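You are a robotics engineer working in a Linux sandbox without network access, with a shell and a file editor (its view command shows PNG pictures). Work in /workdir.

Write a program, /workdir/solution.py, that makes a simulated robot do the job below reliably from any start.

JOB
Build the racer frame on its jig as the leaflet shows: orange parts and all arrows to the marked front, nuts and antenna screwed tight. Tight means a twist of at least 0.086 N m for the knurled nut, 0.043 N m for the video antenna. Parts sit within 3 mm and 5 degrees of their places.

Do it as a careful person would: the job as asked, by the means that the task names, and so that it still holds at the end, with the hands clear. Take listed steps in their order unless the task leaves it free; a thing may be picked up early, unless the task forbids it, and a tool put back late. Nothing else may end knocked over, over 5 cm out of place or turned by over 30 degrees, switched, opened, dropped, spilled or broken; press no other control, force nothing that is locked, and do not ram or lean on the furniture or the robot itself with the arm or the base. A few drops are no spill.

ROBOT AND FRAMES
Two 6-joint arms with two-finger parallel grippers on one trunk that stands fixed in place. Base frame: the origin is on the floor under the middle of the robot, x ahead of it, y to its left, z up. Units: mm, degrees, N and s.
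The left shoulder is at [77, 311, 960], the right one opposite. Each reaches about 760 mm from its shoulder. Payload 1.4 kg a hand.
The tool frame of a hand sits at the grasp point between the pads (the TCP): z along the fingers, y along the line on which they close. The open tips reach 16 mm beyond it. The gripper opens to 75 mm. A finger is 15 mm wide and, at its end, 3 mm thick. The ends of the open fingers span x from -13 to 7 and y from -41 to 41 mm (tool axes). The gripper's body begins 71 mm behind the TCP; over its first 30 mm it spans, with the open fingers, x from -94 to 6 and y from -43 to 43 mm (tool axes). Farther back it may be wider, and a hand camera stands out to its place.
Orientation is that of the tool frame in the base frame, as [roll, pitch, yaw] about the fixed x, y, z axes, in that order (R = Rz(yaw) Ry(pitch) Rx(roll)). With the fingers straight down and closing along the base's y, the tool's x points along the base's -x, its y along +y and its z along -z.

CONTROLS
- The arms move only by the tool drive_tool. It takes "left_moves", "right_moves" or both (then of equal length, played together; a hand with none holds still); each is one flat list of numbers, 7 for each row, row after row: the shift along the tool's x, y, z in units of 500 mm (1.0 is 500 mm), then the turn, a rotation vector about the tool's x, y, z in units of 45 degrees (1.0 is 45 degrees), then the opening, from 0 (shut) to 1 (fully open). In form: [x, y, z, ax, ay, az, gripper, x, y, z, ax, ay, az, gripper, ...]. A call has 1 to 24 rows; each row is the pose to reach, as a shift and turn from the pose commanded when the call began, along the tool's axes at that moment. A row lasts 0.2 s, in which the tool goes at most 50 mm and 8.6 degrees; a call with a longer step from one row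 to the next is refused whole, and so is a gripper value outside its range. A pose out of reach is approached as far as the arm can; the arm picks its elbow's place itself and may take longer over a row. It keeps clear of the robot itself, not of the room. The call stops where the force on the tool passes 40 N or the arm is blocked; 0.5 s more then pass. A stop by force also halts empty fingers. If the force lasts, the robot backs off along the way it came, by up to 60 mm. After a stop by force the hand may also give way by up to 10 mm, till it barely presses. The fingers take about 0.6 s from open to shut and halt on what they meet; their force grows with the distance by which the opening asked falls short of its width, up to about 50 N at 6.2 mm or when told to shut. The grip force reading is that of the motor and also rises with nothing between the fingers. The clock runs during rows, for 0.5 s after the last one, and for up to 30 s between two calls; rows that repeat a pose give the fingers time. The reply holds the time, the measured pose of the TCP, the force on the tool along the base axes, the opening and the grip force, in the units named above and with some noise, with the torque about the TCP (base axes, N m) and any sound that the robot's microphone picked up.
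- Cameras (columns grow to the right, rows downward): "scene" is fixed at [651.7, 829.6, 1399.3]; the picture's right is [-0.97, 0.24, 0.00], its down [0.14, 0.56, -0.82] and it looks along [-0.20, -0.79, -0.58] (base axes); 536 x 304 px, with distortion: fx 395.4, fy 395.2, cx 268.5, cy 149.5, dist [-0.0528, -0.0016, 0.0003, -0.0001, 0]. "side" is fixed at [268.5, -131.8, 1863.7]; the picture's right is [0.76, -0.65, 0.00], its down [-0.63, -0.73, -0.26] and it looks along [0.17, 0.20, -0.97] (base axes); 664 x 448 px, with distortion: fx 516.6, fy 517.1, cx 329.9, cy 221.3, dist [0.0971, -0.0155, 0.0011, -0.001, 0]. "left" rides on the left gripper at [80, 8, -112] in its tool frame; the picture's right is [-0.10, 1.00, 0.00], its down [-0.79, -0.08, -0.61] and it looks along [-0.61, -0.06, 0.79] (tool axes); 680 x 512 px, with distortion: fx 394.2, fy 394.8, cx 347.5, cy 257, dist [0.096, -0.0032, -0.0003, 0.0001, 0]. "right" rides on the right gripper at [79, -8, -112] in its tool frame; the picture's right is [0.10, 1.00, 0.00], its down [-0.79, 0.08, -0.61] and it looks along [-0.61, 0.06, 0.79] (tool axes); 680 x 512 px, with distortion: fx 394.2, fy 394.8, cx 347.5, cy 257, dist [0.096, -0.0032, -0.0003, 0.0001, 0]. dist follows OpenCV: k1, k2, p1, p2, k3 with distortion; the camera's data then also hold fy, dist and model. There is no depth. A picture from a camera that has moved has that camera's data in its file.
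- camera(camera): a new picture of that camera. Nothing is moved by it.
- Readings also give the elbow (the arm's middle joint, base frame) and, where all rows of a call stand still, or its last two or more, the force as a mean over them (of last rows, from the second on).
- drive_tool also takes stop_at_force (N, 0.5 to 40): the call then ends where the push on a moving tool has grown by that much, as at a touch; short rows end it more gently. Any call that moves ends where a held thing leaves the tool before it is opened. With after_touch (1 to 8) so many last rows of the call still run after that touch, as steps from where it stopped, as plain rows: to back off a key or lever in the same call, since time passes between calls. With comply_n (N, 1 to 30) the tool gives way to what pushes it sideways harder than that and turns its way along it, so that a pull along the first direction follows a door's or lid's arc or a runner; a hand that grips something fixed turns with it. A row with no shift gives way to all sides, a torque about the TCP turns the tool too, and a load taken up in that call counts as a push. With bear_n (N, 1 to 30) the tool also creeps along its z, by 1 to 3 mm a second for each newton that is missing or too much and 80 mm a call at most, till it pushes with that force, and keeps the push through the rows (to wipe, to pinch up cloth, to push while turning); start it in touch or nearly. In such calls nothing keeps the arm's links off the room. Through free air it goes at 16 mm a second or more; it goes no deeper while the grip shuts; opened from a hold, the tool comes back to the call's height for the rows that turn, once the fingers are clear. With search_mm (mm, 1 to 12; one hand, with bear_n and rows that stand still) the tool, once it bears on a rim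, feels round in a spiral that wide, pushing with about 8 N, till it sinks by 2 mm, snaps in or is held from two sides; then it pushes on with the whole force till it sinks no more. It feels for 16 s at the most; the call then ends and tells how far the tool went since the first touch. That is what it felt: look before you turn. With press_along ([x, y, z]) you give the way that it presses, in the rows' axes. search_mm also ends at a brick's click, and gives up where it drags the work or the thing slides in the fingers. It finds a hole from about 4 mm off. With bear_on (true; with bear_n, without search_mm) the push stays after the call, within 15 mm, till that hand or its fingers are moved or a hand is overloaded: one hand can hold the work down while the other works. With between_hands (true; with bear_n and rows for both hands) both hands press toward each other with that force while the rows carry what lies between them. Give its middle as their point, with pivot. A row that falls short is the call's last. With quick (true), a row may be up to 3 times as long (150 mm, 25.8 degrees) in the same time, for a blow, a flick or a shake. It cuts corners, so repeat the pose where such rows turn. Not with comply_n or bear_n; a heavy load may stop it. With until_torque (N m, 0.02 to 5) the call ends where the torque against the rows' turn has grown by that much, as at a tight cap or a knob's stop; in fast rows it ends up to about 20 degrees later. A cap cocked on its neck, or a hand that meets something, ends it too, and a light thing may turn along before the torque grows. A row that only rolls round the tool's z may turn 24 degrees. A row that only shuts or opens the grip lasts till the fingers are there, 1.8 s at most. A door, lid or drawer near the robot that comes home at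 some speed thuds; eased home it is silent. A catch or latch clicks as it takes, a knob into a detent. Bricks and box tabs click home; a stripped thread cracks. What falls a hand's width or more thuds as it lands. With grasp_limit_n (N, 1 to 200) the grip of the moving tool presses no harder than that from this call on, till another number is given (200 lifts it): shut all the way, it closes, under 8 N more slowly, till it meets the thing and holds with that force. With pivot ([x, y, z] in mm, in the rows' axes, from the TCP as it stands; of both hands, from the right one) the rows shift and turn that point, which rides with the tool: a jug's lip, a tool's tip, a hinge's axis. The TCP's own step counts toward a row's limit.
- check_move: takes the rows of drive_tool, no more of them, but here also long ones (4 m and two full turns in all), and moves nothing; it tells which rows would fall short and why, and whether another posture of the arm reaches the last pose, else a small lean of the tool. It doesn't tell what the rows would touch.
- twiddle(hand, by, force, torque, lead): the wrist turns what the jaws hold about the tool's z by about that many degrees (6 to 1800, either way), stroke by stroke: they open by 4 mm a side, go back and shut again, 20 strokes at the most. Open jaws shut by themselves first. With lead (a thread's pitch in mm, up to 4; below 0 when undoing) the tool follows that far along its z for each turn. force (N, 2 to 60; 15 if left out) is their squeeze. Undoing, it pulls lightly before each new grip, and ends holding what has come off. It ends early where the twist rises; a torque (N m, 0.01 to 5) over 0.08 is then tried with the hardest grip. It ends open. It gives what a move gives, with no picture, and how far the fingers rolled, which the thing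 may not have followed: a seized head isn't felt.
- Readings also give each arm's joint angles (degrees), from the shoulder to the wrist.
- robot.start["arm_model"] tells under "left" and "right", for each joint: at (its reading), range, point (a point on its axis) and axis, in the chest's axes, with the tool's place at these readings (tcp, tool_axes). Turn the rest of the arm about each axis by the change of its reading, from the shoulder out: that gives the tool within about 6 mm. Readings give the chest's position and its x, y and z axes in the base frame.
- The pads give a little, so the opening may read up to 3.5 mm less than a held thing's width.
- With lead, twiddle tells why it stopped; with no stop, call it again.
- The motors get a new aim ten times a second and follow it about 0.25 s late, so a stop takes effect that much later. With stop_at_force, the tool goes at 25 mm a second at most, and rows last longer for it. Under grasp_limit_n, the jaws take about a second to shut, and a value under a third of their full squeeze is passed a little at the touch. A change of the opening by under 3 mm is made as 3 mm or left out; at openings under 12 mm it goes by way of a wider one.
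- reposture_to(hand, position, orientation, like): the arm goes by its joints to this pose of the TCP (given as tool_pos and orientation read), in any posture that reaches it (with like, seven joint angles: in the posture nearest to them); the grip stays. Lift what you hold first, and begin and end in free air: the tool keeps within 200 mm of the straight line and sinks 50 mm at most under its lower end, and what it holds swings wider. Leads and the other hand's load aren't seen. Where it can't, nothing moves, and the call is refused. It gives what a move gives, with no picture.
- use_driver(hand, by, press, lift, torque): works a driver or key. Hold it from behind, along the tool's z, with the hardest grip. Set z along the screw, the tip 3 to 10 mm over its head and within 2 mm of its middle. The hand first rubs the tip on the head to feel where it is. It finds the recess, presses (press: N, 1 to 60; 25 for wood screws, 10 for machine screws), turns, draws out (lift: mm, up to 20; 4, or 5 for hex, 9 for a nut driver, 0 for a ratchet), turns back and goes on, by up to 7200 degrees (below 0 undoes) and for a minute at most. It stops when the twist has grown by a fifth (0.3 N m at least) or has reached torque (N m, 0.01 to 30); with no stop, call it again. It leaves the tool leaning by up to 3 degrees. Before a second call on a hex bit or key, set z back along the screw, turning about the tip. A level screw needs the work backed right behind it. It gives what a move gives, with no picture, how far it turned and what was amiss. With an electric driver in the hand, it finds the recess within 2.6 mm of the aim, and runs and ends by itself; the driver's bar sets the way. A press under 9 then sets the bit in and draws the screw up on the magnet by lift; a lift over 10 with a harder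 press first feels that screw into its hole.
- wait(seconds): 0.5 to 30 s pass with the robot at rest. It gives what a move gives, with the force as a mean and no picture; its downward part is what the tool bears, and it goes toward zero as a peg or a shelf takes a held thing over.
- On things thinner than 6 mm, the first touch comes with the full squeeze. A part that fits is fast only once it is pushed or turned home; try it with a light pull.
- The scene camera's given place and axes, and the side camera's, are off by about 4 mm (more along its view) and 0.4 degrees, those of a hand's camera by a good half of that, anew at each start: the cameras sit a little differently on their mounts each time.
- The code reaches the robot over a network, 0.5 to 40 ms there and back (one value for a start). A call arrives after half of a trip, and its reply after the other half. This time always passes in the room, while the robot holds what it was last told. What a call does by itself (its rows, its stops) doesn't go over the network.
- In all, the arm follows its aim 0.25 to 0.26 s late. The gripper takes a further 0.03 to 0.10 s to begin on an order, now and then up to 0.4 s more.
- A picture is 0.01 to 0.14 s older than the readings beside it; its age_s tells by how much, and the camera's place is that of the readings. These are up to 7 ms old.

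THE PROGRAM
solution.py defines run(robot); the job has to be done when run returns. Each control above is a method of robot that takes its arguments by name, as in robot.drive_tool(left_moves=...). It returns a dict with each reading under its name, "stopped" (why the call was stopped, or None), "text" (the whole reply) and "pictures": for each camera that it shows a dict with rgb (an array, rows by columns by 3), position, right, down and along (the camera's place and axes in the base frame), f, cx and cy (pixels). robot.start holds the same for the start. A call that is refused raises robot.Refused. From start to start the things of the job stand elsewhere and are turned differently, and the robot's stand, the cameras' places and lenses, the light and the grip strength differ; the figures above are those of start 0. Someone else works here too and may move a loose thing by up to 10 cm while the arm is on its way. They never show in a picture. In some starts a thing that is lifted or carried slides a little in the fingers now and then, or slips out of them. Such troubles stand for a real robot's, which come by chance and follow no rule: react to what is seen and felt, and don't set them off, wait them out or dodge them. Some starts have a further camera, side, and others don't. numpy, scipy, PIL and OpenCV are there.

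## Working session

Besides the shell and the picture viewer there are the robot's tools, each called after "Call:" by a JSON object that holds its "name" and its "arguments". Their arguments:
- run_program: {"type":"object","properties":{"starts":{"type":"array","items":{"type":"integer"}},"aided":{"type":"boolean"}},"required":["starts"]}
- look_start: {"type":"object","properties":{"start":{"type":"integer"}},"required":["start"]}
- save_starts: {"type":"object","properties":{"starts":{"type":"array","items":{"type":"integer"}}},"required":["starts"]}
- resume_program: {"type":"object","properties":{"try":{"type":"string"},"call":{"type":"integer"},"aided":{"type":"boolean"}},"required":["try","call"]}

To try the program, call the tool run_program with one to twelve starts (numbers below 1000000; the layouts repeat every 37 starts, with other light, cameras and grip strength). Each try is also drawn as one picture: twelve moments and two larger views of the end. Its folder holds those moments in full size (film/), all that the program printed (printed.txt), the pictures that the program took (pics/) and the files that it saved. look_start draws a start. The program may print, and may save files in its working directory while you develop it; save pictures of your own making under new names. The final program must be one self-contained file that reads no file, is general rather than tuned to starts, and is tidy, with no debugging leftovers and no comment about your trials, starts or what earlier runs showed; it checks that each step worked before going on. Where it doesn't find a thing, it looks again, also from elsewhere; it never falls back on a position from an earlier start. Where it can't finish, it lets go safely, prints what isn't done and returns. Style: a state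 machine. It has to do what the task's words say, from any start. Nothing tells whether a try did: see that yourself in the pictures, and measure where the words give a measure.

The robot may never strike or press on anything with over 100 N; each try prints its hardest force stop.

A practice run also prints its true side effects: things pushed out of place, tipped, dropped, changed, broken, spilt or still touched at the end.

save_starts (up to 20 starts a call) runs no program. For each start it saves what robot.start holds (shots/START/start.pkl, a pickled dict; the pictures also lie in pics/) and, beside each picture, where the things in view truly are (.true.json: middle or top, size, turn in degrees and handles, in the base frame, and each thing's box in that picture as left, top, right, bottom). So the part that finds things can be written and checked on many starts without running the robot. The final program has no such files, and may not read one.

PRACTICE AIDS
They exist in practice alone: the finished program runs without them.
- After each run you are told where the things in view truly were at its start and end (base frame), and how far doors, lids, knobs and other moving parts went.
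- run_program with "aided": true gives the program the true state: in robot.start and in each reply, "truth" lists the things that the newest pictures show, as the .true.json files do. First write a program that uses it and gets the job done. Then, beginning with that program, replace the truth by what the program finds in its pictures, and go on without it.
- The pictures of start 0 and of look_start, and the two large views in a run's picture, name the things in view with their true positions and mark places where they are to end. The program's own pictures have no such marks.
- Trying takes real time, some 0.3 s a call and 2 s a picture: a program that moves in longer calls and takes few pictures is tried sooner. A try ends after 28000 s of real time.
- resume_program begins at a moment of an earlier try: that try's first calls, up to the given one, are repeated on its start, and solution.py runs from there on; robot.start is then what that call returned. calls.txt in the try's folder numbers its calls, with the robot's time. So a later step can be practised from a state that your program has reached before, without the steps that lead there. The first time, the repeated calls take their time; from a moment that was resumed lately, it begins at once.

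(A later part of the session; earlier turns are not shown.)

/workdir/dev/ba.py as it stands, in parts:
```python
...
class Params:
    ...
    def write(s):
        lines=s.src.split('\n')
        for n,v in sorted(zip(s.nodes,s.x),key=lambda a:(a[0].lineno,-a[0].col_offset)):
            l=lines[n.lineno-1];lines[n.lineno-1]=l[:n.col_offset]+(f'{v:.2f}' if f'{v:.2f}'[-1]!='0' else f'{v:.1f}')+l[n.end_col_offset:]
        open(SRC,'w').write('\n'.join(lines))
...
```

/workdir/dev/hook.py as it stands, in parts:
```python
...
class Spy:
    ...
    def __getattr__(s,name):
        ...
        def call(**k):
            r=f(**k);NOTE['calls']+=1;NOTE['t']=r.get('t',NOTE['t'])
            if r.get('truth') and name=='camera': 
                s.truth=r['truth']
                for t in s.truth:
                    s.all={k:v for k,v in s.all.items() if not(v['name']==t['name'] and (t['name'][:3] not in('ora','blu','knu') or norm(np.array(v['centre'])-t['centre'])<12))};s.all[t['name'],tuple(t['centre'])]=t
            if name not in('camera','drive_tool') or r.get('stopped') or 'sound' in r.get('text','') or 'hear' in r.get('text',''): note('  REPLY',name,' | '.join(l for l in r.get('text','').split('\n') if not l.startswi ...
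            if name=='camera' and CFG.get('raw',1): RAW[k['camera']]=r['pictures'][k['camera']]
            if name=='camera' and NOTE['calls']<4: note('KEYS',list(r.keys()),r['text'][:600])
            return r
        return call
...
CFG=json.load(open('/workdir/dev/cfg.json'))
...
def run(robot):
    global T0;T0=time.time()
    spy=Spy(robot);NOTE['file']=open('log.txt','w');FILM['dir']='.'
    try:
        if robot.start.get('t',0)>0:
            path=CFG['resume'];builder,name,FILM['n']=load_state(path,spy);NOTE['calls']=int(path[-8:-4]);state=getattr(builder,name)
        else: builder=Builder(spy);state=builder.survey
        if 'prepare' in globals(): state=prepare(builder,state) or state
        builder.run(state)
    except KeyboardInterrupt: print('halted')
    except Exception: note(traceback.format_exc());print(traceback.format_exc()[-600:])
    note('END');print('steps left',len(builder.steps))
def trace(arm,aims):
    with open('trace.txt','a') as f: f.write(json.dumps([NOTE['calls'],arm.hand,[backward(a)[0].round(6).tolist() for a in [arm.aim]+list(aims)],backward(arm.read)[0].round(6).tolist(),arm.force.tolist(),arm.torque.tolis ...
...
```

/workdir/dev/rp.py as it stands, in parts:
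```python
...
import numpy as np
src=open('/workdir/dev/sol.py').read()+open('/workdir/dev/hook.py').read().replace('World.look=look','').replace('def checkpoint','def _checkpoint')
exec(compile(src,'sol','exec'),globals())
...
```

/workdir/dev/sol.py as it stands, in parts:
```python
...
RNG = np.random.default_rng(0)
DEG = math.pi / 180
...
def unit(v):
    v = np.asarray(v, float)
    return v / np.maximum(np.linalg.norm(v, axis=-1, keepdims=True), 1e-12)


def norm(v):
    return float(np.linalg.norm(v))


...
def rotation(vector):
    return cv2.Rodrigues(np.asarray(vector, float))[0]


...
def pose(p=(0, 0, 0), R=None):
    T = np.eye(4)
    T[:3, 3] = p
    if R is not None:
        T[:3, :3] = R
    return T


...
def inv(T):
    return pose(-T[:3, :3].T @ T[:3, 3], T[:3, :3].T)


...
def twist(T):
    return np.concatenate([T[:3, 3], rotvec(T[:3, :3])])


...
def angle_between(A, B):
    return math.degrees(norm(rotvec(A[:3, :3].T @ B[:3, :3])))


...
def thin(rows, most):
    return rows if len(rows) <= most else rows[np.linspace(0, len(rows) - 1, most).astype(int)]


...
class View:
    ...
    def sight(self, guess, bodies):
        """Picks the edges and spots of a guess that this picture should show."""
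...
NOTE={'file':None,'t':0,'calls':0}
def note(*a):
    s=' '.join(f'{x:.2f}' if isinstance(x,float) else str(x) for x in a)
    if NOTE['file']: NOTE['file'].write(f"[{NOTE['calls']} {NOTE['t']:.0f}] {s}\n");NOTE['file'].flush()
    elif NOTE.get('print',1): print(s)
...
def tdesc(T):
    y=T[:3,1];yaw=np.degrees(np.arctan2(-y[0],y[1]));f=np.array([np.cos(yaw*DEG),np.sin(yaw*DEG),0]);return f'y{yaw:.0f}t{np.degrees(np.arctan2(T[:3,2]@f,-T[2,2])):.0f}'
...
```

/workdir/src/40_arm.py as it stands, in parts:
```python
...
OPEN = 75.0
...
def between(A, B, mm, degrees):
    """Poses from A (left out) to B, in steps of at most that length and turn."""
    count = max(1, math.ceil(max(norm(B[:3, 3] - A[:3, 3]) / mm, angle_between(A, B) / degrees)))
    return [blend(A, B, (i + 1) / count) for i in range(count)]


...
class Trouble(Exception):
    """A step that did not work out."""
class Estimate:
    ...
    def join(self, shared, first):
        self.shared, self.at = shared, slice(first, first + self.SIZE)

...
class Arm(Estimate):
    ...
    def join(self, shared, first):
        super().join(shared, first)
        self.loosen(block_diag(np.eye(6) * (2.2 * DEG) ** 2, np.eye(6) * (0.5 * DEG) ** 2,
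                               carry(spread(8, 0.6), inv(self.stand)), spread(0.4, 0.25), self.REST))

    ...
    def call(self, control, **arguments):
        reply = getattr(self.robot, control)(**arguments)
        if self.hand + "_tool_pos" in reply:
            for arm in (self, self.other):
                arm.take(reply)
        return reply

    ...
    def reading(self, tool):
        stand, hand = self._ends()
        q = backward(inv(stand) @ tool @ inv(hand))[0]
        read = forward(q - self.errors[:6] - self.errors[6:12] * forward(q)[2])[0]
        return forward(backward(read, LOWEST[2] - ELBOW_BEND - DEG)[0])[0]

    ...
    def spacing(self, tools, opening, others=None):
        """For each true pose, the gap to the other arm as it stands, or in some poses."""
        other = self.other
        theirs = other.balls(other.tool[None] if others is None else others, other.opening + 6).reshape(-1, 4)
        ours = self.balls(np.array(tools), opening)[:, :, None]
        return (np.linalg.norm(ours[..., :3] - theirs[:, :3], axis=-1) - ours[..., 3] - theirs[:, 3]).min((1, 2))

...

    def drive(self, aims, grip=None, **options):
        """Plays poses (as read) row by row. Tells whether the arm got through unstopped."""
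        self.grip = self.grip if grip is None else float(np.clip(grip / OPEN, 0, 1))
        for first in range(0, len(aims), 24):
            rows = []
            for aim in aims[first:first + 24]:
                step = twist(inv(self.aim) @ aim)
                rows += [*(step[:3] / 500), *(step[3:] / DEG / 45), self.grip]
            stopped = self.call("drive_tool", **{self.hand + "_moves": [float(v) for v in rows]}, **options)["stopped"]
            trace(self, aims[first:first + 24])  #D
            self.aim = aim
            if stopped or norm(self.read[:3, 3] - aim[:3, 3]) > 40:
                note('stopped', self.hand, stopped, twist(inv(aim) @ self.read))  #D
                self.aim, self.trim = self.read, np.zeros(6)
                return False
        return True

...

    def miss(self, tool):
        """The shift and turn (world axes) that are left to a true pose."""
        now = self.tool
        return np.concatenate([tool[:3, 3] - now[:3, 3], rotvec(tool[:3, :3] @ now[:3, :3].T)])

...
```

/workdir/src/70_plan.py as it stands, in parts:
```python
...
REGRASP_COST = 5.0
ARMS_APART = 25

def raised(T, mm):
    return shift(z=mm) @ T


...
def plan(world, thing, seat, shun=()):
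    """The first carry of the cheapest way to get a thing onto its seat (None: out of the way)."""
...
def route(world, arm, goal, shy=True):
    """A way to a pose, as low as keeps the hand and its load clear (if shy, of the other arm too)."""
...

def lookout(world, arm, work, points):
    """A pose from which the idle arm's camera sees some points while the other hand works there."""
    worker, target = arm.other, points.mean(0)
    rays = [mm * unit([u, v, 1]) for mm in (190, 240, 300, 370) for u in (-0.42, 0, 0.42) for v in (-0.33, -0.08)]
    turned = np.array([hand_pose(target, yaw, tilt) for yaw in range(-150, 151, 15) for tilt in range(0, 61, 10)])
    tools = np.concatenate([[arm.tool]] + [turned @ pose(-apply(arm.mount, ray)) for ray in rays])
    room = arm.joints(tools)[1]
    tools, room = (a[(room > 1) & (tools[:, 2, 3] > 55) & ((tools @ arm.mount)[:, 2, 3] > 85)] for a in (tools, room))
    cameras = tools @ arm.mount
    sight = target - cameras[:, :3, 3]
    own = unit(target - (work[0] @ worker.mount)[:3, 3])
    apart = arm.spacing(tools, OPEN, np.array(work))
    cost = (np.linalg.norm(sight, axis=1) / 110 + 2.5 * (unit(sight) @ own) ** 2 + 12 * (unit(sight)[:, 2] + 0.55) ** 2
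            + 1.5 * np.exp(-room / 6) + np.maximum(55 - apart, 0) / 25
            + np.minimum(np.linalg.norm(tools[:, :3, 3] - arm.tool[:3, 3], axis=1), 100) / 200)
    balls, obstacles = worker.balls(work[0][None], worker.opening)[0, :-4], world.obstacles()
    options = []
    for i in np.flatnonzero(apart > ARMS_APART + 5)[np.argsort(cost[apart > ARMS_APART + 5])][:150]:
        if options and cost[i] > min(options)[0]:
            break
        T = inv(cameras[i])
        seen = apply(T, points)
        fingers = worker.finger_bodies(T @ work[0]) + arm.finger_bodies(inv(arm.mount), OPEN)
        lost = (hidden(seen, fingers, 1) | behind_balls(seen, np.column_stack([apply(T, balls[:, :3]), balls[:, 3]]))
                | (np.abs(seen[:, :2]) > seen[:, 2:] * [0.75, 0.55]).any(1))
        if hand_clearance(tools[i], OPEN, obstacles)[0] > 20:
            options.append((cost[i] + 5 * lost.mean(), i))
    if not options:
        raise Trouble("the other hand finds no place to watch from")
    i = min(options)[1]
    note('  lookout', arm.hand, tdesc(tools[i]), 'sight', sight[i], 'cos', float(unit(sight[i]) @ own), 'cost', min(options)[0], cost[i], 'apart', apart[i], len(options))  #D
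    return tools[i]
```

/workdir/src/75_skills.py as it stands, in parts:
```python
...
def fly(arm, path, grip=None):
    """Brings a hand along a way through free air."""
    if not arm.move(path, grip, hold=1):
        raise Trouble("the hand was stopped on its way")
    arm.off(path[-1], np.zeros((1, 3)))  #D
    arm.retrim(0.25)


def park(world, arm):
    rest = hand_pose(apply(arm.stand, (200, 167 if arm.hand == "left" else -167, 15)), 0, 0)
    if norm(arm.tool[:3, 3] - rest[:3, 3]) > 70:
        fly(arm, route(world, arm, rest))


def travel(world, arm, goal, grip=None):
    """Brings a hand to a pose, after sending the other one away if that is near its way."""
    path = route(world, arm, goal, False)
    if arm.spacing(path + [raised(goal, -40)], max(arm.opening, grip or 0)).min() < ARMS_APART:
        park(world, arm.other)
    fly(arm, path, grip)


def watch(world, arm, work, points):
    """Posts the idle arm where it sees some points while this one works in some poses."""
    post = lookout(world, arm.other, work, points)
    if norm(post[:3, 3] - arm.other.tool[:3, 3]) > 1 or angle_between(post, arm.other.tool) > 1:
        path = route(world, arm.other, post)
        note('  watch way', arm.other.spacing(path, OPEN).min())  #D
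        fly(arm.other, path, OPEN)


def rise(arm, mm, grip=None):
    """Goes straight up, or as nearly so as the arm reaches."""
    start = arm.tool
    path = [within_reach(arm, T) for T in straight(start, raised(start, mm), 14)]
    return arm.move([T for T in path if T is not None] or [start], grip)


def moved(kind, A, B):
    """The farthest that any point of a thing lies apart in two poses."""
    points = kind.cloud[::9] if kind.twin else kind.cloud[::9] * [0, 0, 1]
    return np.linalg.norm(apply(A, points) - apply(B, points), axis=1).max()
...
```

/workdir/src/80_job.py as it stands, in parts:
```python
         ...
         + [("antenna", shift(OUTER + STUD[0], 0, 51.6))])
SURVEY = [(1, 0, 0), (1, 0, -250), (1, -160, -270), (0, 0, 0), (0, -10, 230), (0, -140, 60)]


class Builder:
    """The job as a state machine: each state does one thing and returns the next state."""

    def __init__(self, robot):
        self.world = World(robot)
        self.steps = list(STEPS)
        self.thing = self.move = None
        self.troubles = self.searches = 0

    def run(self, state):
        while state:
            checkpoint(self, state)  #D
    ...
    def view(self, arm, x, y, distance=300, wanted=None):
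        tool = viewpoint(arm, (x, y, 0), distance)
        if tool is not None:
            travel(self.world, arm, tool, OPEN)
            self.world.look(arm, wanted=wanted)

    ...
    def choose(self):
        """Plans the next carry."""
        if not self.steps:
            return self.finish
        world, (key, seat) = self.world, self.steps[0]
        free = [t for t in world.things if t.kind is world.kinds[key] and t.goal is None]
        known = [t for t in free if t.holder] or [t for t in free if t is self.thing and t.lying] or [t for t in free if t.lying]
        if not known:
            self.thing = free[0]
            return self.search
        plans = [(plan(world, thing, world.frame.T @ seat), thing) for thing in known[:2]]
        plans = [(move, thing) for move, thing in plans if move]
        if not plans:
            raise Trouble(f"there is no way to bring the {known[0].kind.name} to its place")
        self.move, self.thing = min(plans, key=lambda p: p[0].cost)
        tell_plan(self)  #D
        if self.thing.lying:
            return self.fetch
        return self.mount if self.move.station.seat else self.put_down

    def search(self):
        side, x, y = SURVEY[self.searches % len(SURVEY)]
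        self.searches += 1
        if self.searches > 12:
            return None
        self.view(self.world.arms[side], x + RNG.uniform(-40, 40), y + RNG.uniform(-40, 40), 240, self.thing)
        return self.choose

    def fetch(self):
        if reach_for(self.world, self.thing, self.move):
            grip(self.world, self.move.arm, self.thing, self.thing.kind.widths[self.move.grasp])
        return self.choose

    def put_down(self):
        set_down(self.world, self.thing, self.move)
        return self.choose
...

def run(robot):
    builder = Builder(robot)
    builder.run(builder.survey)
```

View /workdir/view/m.png

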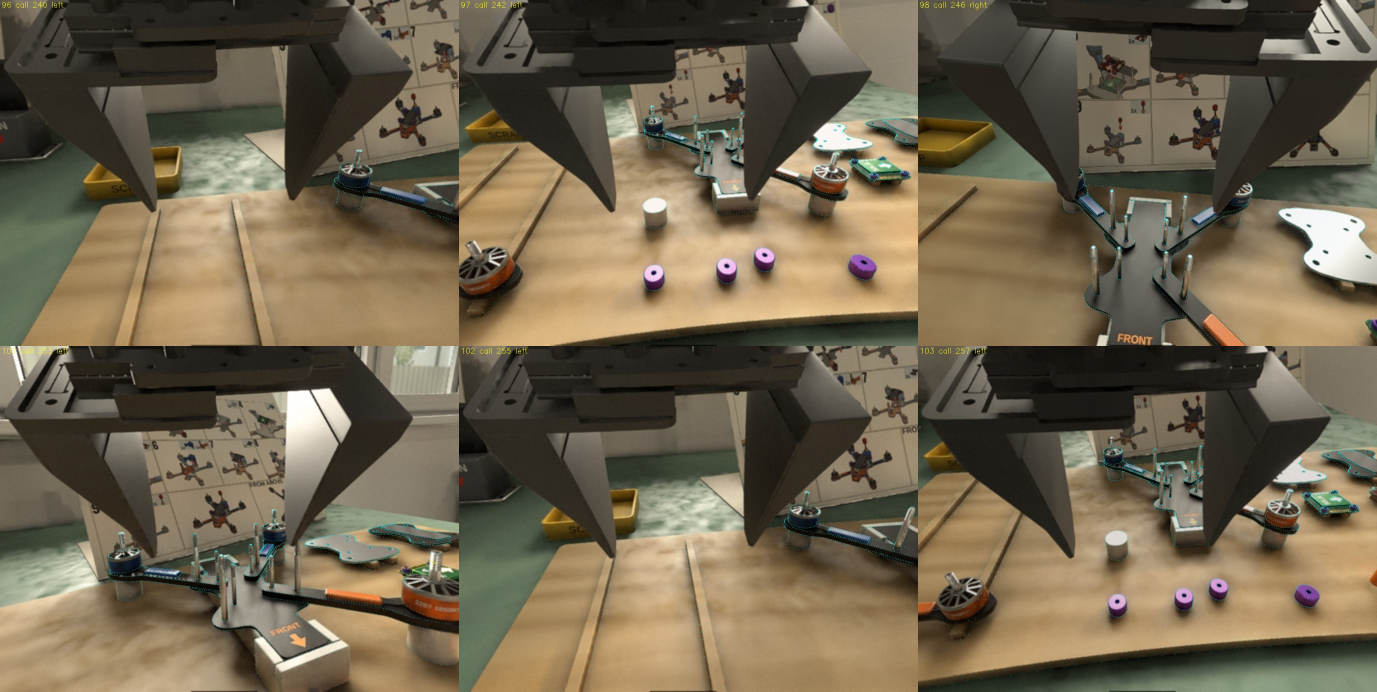

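```bash
cd /workdir; sed -n '1,2p;150,170p' runs/015_start16/calls.txt | tr '\n' ';'; python3 - <<'E'
p='src/40_arm.py'; s=open(p).read()
a=s.index('    def drive('); b=s.index('    def miss(')
s=s[:a]+'''    def rows(self, aims):
        """The numbers that drive_tool and check_move take for some poses (as read)."""
        steps = [twist(inv(self.aim) @ aim) for aim in aims]
        return {self.hand + "_moves": [float(v) for step in steps for v in (*step[:3] / 500, *step[3:] / DEG / 45, self.grip)]}

    def drive(self, aims, grip=None, **options):
        """Plays poses (as read) row by row. Tells whether the arm got through unstopped."""
        self.grip = self.grip if grip is None else float(np.clip(grip / OPEN, 0, 1))
        for first in range(0, len(aims), 24):
            part = aims[first:first + 24]
            reply = self.call("drive_tool", **self.rows(part), **options)
            trace(self, part)  #D
            self.aim = part[-1]
            if reply["stopped"] or norm(self.read[:3, 3] - self.aim[:3, 3]) > 40:
                note('stopped', self.hand, reply["stopped"], twist(inv(self.aim) @ self.read))  #D
                self.aim, self.trim = self.read, np.zeros(6)
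                return False
        return True

    def meets_other(self, tools, others=()):
        """Whether the robot would hold back this arm on a way, or then the other on a way of its own."""
        ours = [self.reading(T) for T in thin(np.array(tools), 14)]
        theirs = [self.other.reading(T) for T in others]
        try:
            reply = self.robot.check_move(**self.rows(ours + ours[-1:] * len(theirs)),
                                          **self.other.rows([self.other.aim] * len(ours) + theirs))
        except self.robot.Refused:
            return True
        return "other arm" in reply["text"]

    def move(self, tools, grip=None, mm=40, degrees=7.5, hold=0, **options):
        """Goes through true poses, with the trim that makes up for the joints' drag."""
        aims = []
        for tool in tools:
            aim = self.reading(pose(tool[:3, 3] + self.trim[:3], rotation(self.trim[3:]) @ tool[:3, :3]))
            aims += between(aims[-1] if aims else self.aim, aim, mm, degrees)
        return self.drive(aims + aims[-1:] * hold, grip, **options)

'''+s[b:]
open(p,'w').write(s)

p='src/70_plan.py'; s=open(p).read()
s=s.replace("ARMS_APART = 25","ARMS_APART = 50")
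s=s.replace('''def lookout(world, arm, work, points):
    """A pose from which the idle arm's camera sees some points while the other hand works there."""''','''def lookouts(world, arm, work, points):
    """Poses from which the idle arm's camera sees some points while the other hand works there, best first."""''')
s=s.replace("np.maximum(55 - apart, 0) / 25","np.maximum(75 - apart, 0) / 25").replace("apart > ARMS_APART + 5","apart > ARMS_APART").replace("if options and cost[i] > min(options)[0]:","if len(options) > 8 and cost[i] > min(options)[0] + 0.5:")
a=s.index('    if not options:\n        raise Trouble("the other hand')
s=s[:a]+'''    i = min(options)[1] if options else 0  #D
    note('  lookout', arm.hand, tdesc(tools[i]), 'sight', sight[i], 'cos', float(unit(sight[i]) @ own), 'cost', min(options, default=[0])[0], cost[i], 'apart', apart[i], len(options))  #D
    return [tools[i] for _, i in sorted(options)]
'''
open(p,'w').write(s)

p='src/75_skills.py'; s=open(p).read()
a=s.index('def travel('); b=s.index('def rise(')
s=s[:a]+'''def travel(world, arm, goal, grip=None):
    """Brings a hand to a pose, after sending the other one away if that is near its way."""
    path = route(world, arm, goal, False)
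    way = path + [raised(goal, -40)]
    apart = arm.spacing(way, max(arm.opening, grip or 0)).min()
    if apart < ARMS_APART or apart < 2 * ARMS_APART and arm.meets_other(way):
        park(world, arm.other)
    fly(arm, path, grip)


def watch(world, arm, work, points):
    """Posts the idle arm where it sees some points while this one works in some poses."""
    idle = arm.other
    for post in lookouts(world, idle, work, points)[:12]:
        there = norm(post[:3, 3] - idle.tool[:3, 3]) < 1 and angle_between(post, idle.tool) < 1
        path = [post] if there else route(world, idle, post)
        nearer = pose(10 * unit((post[:3, 3] - work[0][:3, 3]) * [1, 1, 0]))
        note('  watch way', idle.spacing(path, OPEN).min())  #D
        if not idle.meets_other(path, [nearer @ T for T in work]):
            if not there:
                fly(idle, path, OPEN)
            return
    park(world, idle)
    raise Trouble("the other hand finds no place to watch from")


'''+s[b:]
open(p,'w').write(s)

p='src/80_job.py'; s=open(p).read()
a=s.index('    def search('); b=s.index('    def fetch(')
s=s[:a]+'''    def search(self):
        """Looks for the thing where it was last, then ever farther from there."""
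        if not self.lookups:
            self.searches += 1
            if self.searches > 3:
                return None
            last = np.array([-80, -200]) if self.thing.last is None else self.thing.last[:2]
            spots = SEARCH + RNG.uniform(-25, 25, SEARCH.shape)
            self.lookups = [last] + sorted(spots, key=lambda spot: norm(spot - last))
        x, y = self.lookups.pop(0)
        arm = min(self.world.arms, key=lambda a: abs(a.stand[1, 3] - y) + RNG.uniform(0, 150))
        self.view(arm, x, y, RNG.uniform(230, 290), self.thing)
        return self.choose

'''+s[b:]
s=s.replace("        self.thing = self.move = None\n","        self.thing = self.move = None\n        self.lookups = []\n")
s=s.replace("        plans = [(plan(","        self.lookups, self.searches = [], 0\n        plans = [(plan(")
s=s.replace("\n\n\nclass Builder","\nSEARCH = np.array(list(itertools.product((-140, 10), range(-330, 331, 132))), float)\n\n\nclass Builder")
s=s.replace("(0, -10, 230), (0, -140, 60)]","(0, -50, 230), (0, -140, 60)]")
open(p,'w').write(s)

p='dev/hook.py'; s=open(p).read()
s=s.replace("""            if name=='camera' and NOTE['calls']<4: note('KEYS',list(r.keys()),r['text'][:600])\n""","")
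a=s.index("            if name not in('camera','drive_tool')"); b=s.index("            if name=='camera' and CFG")
s=s[:a]+'''            if name!='camera':
                extra=[l for l in r.get('text','').split('\\n') if l and not l.startswith(('left_','right_','chest','t:','left joints allow','right joints allow','every row is','truth'))]
                if extra: note('  REPLY',name,' | '.join(extra)[:330])
'''+s[b:]
s=s.replace("state=getattr(builder,name)\n","state=getattr(builder,name);builder.__dict__.update({**Builder.defaults,**builder.__dict__})\n").replace("def run(robot):","Builder.defaults=dict(lookups=[])\ndef run(robot):")
open(p,'w').write(s)
E
echo '{"max_steps":10,"max_wall":700,"resume":"/workdir/runs/014_start21/ck0337.pkl"}' > dev/cfg.json; python3 dev/build.py hook
```

```text
1 6.9 s drive_tool;2 9.3 s drive_tool;150 172.3 s drive_tool;151 173.5 s drive_tool;152 173.5 s camera;153 178.7 s drive_tool;154 179.5 s check_move;155 179.5 s check_move;156 179.6 s check_move;157 179.6 s check_move;158 179.6 s check_move;159 179.7 s check_move;160 179.7 s check_move;161 179.7 s check_move;162 179.8 s check_move;163 179.8 s check_move;164 180.6 s drive_tool;
```

Call:
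{"name": "resume_program", "arguments": {"try": "014_start21", "call": 337, "aided": true}}

```text
start 21: the program ran to its end; ended at 1230 s after 719 calls; force stops 0; side effects: none; picture: runs/016_start21/film.png
truly, at the start (base frame, mm): orange motor arm middle [312.0, 262.0, 769.0], turned -90.0 degrees; orange motor arm middle [440.0, 262.0, 769.0], turned -90.0 degrees; blue motor arm middle [376.0, 262.0, 769.0], turned -90.0 degrees; blue motor arm middle [504.0, 262.0, 769.0], turned -90.0 degrees; arm clamp middle [493.0, -138.0, 750.0], turned -90.0 degrees; speed controller middle [403.0, -138.0, 752.0], turned 0.0 degrees; flight controller middle [403.0, -214.0, 752.0], turned -90.0 degrees; camera cage middle [271.0, -149.0, 756.0], turned 9.0 degrees; tail mount middle [262.0, -308.0, 760.0], turned -83.0 degrees; top plate middle [493.0, -242.0, 751.0], turned -90.0 degrees; knurled nut middle [291.0, 114.0, 746.0], turned 94.0 degrees; knurled nut middle [293.0, 52.0, 746.0], turned -90.0 degrees; knurled nut middle [309.0, 21.0, 746.0], turned -117.0 degrees; knurled nut middle [304.0, -45.0, 746.0], turned 51.0 degrees; video antenna middle [420.0, -257.0, 749.0], turned 152.0 degrees; bottom plate middle [438.0, 25.0, 781.0], turned -90.0 degrees
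truly, at the end (base frame, mm): orange motor arm middle [386.0, -26.0, 781.0], turned -135.0 degrees; orange motor arm middle [387.0, 76.0, 781.0], turned 135.0 degrees; blue motor arm middle [489.0, -26.0, 781.0], turned -45.0 degrees; blue motor arm middle [488.0, 77.0, 781.0], turned 46.0 degrees; arm clamp middle [438.0, 25.0, 767.0], turned -90.0 degrees; speed controller middle [437.0, 25.0, 772.0], turned -90.0 degrees; flight controller middle [437.0, 25.0, 780.0], turned -90.0 degrees; camera cage middle [271.0, -149.0, 756.0], turned 9.0 degrees; tail mount middle [262.0, -308.0, 760.0], turned -83.0 degrees; top plate middle [493.0, -242.0, 751.0], turned -90.0 degrees; knurled nut middle [291.0, 114.0, 746.0], turned 94.0 degrees; knurled nut middle [293.0, 52.0, 746.0], turned -90.0 degrees; knurled nut middle [309.0, 21.0, 746.0], turned -117.0 degrees; knurled nut middle [304.0, -45.0, 746.0], turned 51.0 degrees; video antenna middle [421.0, -256.0, 749.0], turned 77.0 degrees; bottom plate middle [438.0, 25.0, 781.0], turned -90.0 degrees
halted
steps left 8
```

```bash
cd /workdir; cat > dev/s.sh <<'E'
for d in /workdir/runs/$1*; do echo == $d; grep "PLAN\|SEATED\|TROUBLE\|engaged\|stopped\|REPLY\|gone\|not placed\|END\|Error\|jumped\|NOTE" $d/log.txt | grep -v "held > .*seat" | cut -c1-${2:-170}; grep STATE $d/log.txt | tail -1; done
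E
sh dev/s.sh 016; tail -2 runs/016*/calls.txt
```

```text
== /workdir/runs/016_start21
[337 0] PLAN tail mount cost 2.2 right G[25.   0.  27.4] y7t23 open 40.6 > y-0t24 seat rel 0.0
[338 0]   REPLY check_move right hand would fall short: row 14 (row 14: the arm would meet the robot's body; short by 28.0 mm and 0.0 degrees; no clear posture reaches th
[341 383]   REPLY drive_tool right hand out of reach, approached as far as the arm can: row 3 (row 3: the arm would meet the robot's body; short by 6.0 mm and 0.0 degrees
[342 384]   REPLY drive_tool right hand out of reach, approached as far as the arm can: row 1 (row 1: the arm would meet the robot's body; short by 5.0 mm and 0.0 degrees
[343 385]   REPLY drive_tool right hand out of reach, approached as far as the arm can: row 1 (row 1: the arm would meet the robot's body; short by 3.0 mm and 0.0 degrees
[347 387]   gone tail mount
[350 392] PLAN tail mount cost 2.2 right G[25.   0.  27.4] y7t24 open 40.6 > y-0t24 seat rel 0.0
[359 402]   gone tail mount
[362 406] PLAN tail mount cost 1.7 right G[25.   0.  27.4] y7t24 open 40.6 > y-0t24 seat rel 0.0
[371 416]   gone tail mount
[374 420] PLAN tail mount cost 2.2 right G[25.   0.  27.4] y7t24 open 40.6 > y-0t24 seat rel 0.0
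[383 432]   gone tail mount
[386 436] PLAN tail mount cost 1.6 right G[25.   0.  27.4] y7t24 open 40.6 > y-0t24 seat rel 0.0
[395 446]   gone tail mount
[398 450] PLAN tail mount cost 2.3 right G[25.   0.  27.4] y7t24 open 40.6 > y-0t24 seat rel 0.0
[407 460]   gone tail mount
[410 464] PLAN tail mount cost 1.6 right G[25.   0.  27.4] y7t24 open 40.6 > y-0t24 seat rel 0.0
[419 474]   gone tail mount
[422 478] PLAN tail mount cost 2.2 right G[25.   0.  27.4] y7t24 open 40.6 > y-0t24 seat rel 0.0
[431 489]   gone tail mount
[434 493] PLAN tail mount cost 2.2 right G[25.   0.  27.4] y7t24 open 40.6 > y-0t24 seat rel 0.0
[443 504]   gone tail mount
[446 508] PLAN tail mount cost 2.2 right G[25.   0.  27.4] y7t24 open 40.6 > y-0t24 seat rel 0.0
[455 518]   gone tail mount
[458 522] PLAN tail mount cost 2.3 right G[25.   0.  27.4] y7t24 open 40.6 > y-0t24 seat rel 0.0
[467 533]   gone tail mount
[470 537] PLAN tail mount cost 1.7 right G[25.   0.  27.4] y7t24 open 40.6 > y-0t24 seat rel 0.0
[479 547]   gone tail mount
[482 551] PLAN tail mount cost 1.7 right G[25.   0.  27.4] y7t24 open 40.6 > y-0t24 seat rel 0.0
[491 562]   gone tail mount
[494 565] PLAN tail mount cost 1.7 right G[25.   0.  27.4] y7t24 open 40.6 > y-0t24 seat rel 0.0
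[504 577]   REPLY drive_tool right hand out of reach, approached as far as the arm can: row 1 (row 1: the arm would meet the robot's body; short by 5.0 mm and 0.0 degrees
[504 577] stopped right None [-14.81   4.17 -44.25   0.     0.02  -0.01]
[504 577] TROUBLE the hand ran into something
[506 578] PLAN tail mount cost 1.4 right G[25.   0.  27.4] y7t24 open 40.6 > y-0t24 seat rel 0.0
[509 582]   REPLY drive_tool right hand out of reach, approached as far as the arm can: row 3 (row 3: the arm would meet the robot's body; short by 5.0 mm and 0.0 degrees
[510 583]   REPLY drive_tool right hand out of reach, approached as far as the arm can: row 1 (row 1: the arm would meet the robot's body; short by 4.0 mm and 0.0 degrees
[511 584]   REPLY drive_tool right hand out of reach, approached as far as the arm can: row 1 (row 1: the arm would meet the robot's body; short by 4.0 mm and 0.0 degrees
[515 586]   gone tail mount
[518 590] PLAN tail mount cost 1.6 right G[25.   0.  27.4] y7t24 open 40.6 > y-0t24 seat rel 0.0
[527 600]   gone tail mount
[530 604] PLAN tail mount cost 1.7 right G[25.   0.  27.4] y7t24 open 40.6 > y-0t24 seat rel 0.0
[539 614]   gone tail mount
[542 618] PLAN tail mount cost 2.2 right G[25.   0.  27.4] y7t24 open 40.6 > y-0t24 seat rel 0.0
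[551 630]   gone tail mount
[554 633] PLAN tail mount cost 1.6 right G[25.   0.  27.4] y7t24 open 40.6 > y-0t24 seat rel 0.0
[563 643]   gone tail mount
[566 647] PLAN tail mount cost 1.6 right G[25.   0.  27.4] y7t24 open 40.6 > y-0t24 seat rel 0.0
[575 657]   gone tail mount
[578 661] PLAN tail mount cost 2.3 right G[25.   0.  27.4] y7t24 open 40.6 > y-0t24 seat rel 0.0
[587 671]   gone tail mount
[590 675] PLAN tail mount cost 1.6 right G[25.   0.  27.4] y7t24 open 40.6 > y-0t24 seat rel 0.0
[599 685]   gone tail mount
[602 689] PLAN tail mount cost 1.6 right G[25.   0.  27.4] y7t24 open 40.6 > y-0t24 seat rel 0.0
[611 699]   gone tail mount
[614 703] PLAN tail mount cost 1.7 right G[25.   0.  27.4] y7t24 open 40.6 > y-0t24 seat rel 0.0
[623 714]   gone tail mount
[626 718] PLAN tail mount cost 1.7 right G[25.   0.  27.4] y7t24 open 40.6 > y-0t24 seat rel 0.0
[635 728]   gone tail mount
[638 732] PLAN tail mount cost 2.3 right G[25.   0.  27.4] y7t24 open 40.6 > y-0t24 seat rel 0.0
[647 742]   gone tail mount
[650 746] PLAN tail mount cost 2.3 right G[25.   0.  27.4] y7t24 open 40.6 > y-0t24 seat rel 0.0
[659 757]   gone tail mount
[662 761] PLAN tail mount cost 1.7 right G[25.   0.  27.4] y7t24 open 40.6 > y-0t24 seat rel 0.0
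[671 771]   gone tail mount
[674 774] PLAN tail mount cost 1.7 right G[25.   0.  27.4] y7t24 open 40.6 > y-0t24 seat rel 0.0
[683 784]   gone tail mount
[686 788] PLAN tail mount cost 2.2 right G[25.   0.  27.4] y7t24 open 40.6 > y-0t24 seat rel 0.0
[695 799]   gone tail mount
[698 803] PLAN tail mount cost 2.2 right G[25.   0.  27.4] y7t24 open 40.6 > y-0t24 seat rel 0.0
[707 814]   gone tail mount
[710 818] PLAN tail mount cost 1.7 right G[25.   0.  27.4] y7t24 open 40.6 > y-0t24 seat rel 0.0
[719 828]   gone tail mount
[722 832] PLAN tail mount cost 2.3 right G[25.   0.  27.4] y7t24 open 40.6 > y-0t24 seat rel 0.0
[731 843]   gone tail mount
[734 846] PLAN tail mount cost 1.7 right G[25.   0.  27.4] y7t24 open 40.6 > y-0t24 seat rel 0.0
[743 856]   gone tail mount
[746 860] PLAN tail mount cost 2.3 right G[25.   0.  27.4] y7t24 open 40.6 > y-0t24 seat rel 0.0
[755 871]   gone tail mount
[758 875] PLAN tail mount cost 1.7 right G[25.   0.  27.4] y7t24 open 40.6 > y-0t24 seat rel 0.0
[767 885]   gone tail mount
[770 889] PLAN tail mount cost 2.3 right G[25.   0.  27.4] y7t24 open 40.6 > y-0t24 seat rel 0.0
[779 900]   gone tail mount
[782 904] PLAN tail mount cost 2.3 right G[25.   0.  27.4] y7t24 open 40.6 > y-0t24 seat rel 0.0
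[791 915]   gone tail mount
[794 919] PLAN tail mount cost 1.6 right G[25.   0.  27.4] y7t24 open 40.6 > y-0t24 seat rel 0.0
[803 929]   gone tail mount
[806 933] PLAN tail mount cost 1.7 right G[25.   0.  27.4] y7t24 open 40.6 > y-0t24 seat rel 0.0
[815 943]   gone tail mount
[818 947] PLAN tail mount cost 1.7 right G[25.   0.  27.4] y7t24 open 40.6 > y-0t24 seat rel 0.0
[827 957]   gone tail mount
[830 960] PLAN tail mount cost 1.7 right G[25.   0.  27.4] y7t24 open 40.6 > y-0t24 seat rel 0.0
[839 971]   gone tail mount
[842 975] PLAN tail mount cost 1.7 right G[25.   0.  27.4] y7t24 open 40.6 > y-0t24 seat rel 0.0
[851 986]   gone tail mount
[854 990] PLAN tail mount cost 1.6 right G[25.   0.  27.4] y7t24 open 40.6 > y-0t24 seat rel 0.0
[863 1000]   gone tail mount
[866 1004] PLAN tail mount cost 2.2 right G[25.   0.  27.4] y7t24 open 40.6 > y-0t24 seat rel 0.0
[875 1015]   gone tail mount
[878 1019] PLAN tail mount cost 2.3 right G[25.   0.  27.4] y7t24 open 40.6 > y-0t24 seat rel 0.0
[887 1030]   gone tail mount
[890 1034] PLAN tail mount cost 1.7 right G[25.   0.  27.4] y7t24 open 40.6 > y-0t24 seat rel 0.0
[899 1044]   gone tail mount
[902 1048] PLAN tail mount cost 2.3 right G[25.   0.  27.4] y7t24 open 40.6 > y-0t24 seat rel 0.0
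[911 1058]   gone tail mount
[914 1063] PLAN tail mount cost 1.7 right G[25.   0.  27.4] y7t24 open 40.6 > y-0t24 seat rel 0.0
[923 1074]   gone tail mount
[926 1078] PLAN tail mount cost 1.7 right G[25.   0.  27.4] y7t24 open 40.6 > y-0t24 seat rel 0.0
[935 1087]   gone tail mount
[938 1091] PLAN tail mount cost 1.6 right G[25.   0.  27.4] y7t24 open 40.6 > y-0t24 seat rel 0.0
[947 1101]   gone tail mount
[950 1104] PLAN tail mount cost 2.3 right G[25.   0.  27.4] y7t24 open 40.6 > y-0t24 seat rel 0.0
[959 1115]   gone tail mount
[962 1119] PLAN tail mount cost 1.7 right G[25.   0.  27.4] y7t24 open 40.6 > y-0t24 seat rel 0.0
[971 1129]   gone tail mount
[974 1133] PLAN tail mount cost 1.7 right G[25.   0.  27.4] y7t24 open 40.6 > y-0t24 seat rel 0.0
[983 1143]   gone tail mount
[986 1147] PLAN tail mount cost 1.6 right G[25.   0.  27.4] y7t24 open 40.6 > y-0t24 seat rel 0.0
[995 1157]   gone tail mount
[998 1161] PLAN tail mount cost 1.7 right G[25.   0.  27.4] y7t24 open 40.6 > y-0t24 seat rel 0.0
[1007 1172]   gone tail mount
[1010 1176] PLAN tail mount cost 1.7 right G[25.   0.  27.4] y7t24 open 40.6 > y-0t24 seat rel 0.0
[1019 1186]   gone tail mount
[1022 1190] PLAN tail mount cost 2.3 right G[25.   0.  27.4] y7t24 open 40.6 > y-0t24 seat rel 0.0
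[1031 1201]   gone tail mount
[1034 1204] PLAN tail mount cost 1.7 right G[25.   0.  27.4] y7t24 open 40.6 > y-0t24 seat rel 0.0
[1043 1214]   gone tail mount
[1046 1218] PLAN tail mount cost 1.7 right G[25.   0.  27.4] y7t24 open 40.6 > y-0t24 seat rel 0.0
[1055 1228]   gone tail mount
[1056 1230] END
[1056 1230] STATE choose wall 706 cpu 157
1055 1228.2 s camera
1056 1230.1 s drive_tool
```

```bash
cd /workdir; sed -i 's/| cut -c1-${2:-170};/| cut -c1-${2:-170} | head -${3:-30};/' dev/s.sh; sed -n '/^\[350 /,/^\[362 /p' runs/016*/log.txt | grep -v "TRUTH\|STATE" | cut -c1-200 | head -30; ls runs/016*/f*.jpg | head -8 | xargs -n1 basename | tr '\n' ' '
```

```text
[350 392] look right board 0.73 284 moved [ 0.17 -0.04  0.29  0.04  0.1  -0.02] botto:0.75/0.5/226 orang:0.63/0.8/310 blue :0.53/0.8/67 arm c:0.76/0.6/188 top p:0.81/1.0/528 speed:0.67/0.0/167 fligh:0
[350 392]   found tail mount [-194.08 -334.93    0.03] yaw 7.22 lean 0.17 share 0.79 0.78 1.00 dist 276.90
[350 392]   film 157
[350 392] PLAN tail mount cost 2.2 right G[25.   0.  27.4] y7t24 open 40.6 > y-0t24 seat rel 0.0
[350 392]   route right to [-169.15 -331.77   67.39] spare 0.00 height None rows 8
[351 395]   off [ 0.66  0.53 14.46] [ 0.02  0.   -0.29] worst 0.85 trim [  2.61  -1.84 -16.     0.21  -0.55  -0.59] F [ 0.6 -0.4  0.5]
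[352 395] look right board 0.61 331 moved [-0.04 -0.07  0.1  -0.1  -0.08  0.07] botto:0.75/0.5/198 orang:0.74/1.0/111 blue :0.59/0.8/133 blue :0.71/0.7/293 arm c:0.74/0.6/152 top p:0.76/1.0/428 speed:
[352 395]   film 158
[353 397]   off [ 0.17 -0.44 16.1 ] [-0.29 -0.05 -0.18] worst 0.47 trim [  2.44  -1.97 -16.     0.2   -0.55  -0.52] F [0.  1.3 0.3]
[354 398]   off [ 0.17 -0.44 16.  ] [-0.29 -0.05 -0.18] worst 0.47 trim [  2.31  -1.66 -16.     0.37  -0.51  -0.41] F [-0.8  0.4 -1.2]
[355 399]   off [-0.73  0.55 15.07] [-0.06  0.19  0.24] worst 0.91 trim [  2.18  -1.36 -16.     0.54  -0.48  -0.3 ] F [-0.6  0.7  0.4]
[356 400]   off [-0.73  0.55 15.07] [-0.06  0.19  0.24] worst 0.91 trim [  2.67  -1.74 -16.     0.58  -0.59  -0.45] F [ 0.7  1.  -0.2]
[357 401]   off [ 0.16 -0.55 15.68] [ 0.16  0.03 -0.17] worst 0.57 trim [  3.16  -2.13 -16.     0.62  -0.71  -0.59] F [ 1.7  0.6 -0.3]
[358 402]   off [ 0.16 -0.65 15.59] [ 0.07  0.01 -0.22] worst 0.67 trim [  3.04  -1.74 -16.     0.52  -0.72  -0.49] F [ 0.8 -0.5 -1. ]
[359 402] look right board 0.58 273 moved [-0.12 -0.03 -0.25  0.11  0.03  0.04] botto:0.78/0.3/189 orang:0.99/0.0/27 blue :0.94/0.0/36 blue :0.72/0.8/235 arm c:0.77/0.7/118 top p:0.72/1.0/418 speed:0.
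[359 402]   gone tail mount
[359 402]   film 159
[360 404]   route right to [-187.01 -331.94  101.95] spare 0.00 height None rows 4
[361 406]   off [ 0.78  1.04 16.33] [ 0.15 -0.07  0.36] worst 1.30 trim [  2.91  -1.28 -16.     0.48  -0.73  -0.36] F [-0.8  0.2 -0.3]
[362 406] look right board 0.74 205 moved [-0.26  0.44  0.1   0.02  0.04 -0.15] botto:0.74/0.4/73 orang:0.89/1.0/51 blue :0.68/0.6/67 arm c:0.79/0.9/61 top p:0.82/1.0/390 camer:0.75/0.8/408 video:0.78
f155.jpg f156.jpg f157.jpg f158.jpg f159.jpg f160.jpg f161.jpg f162.jpg 
```

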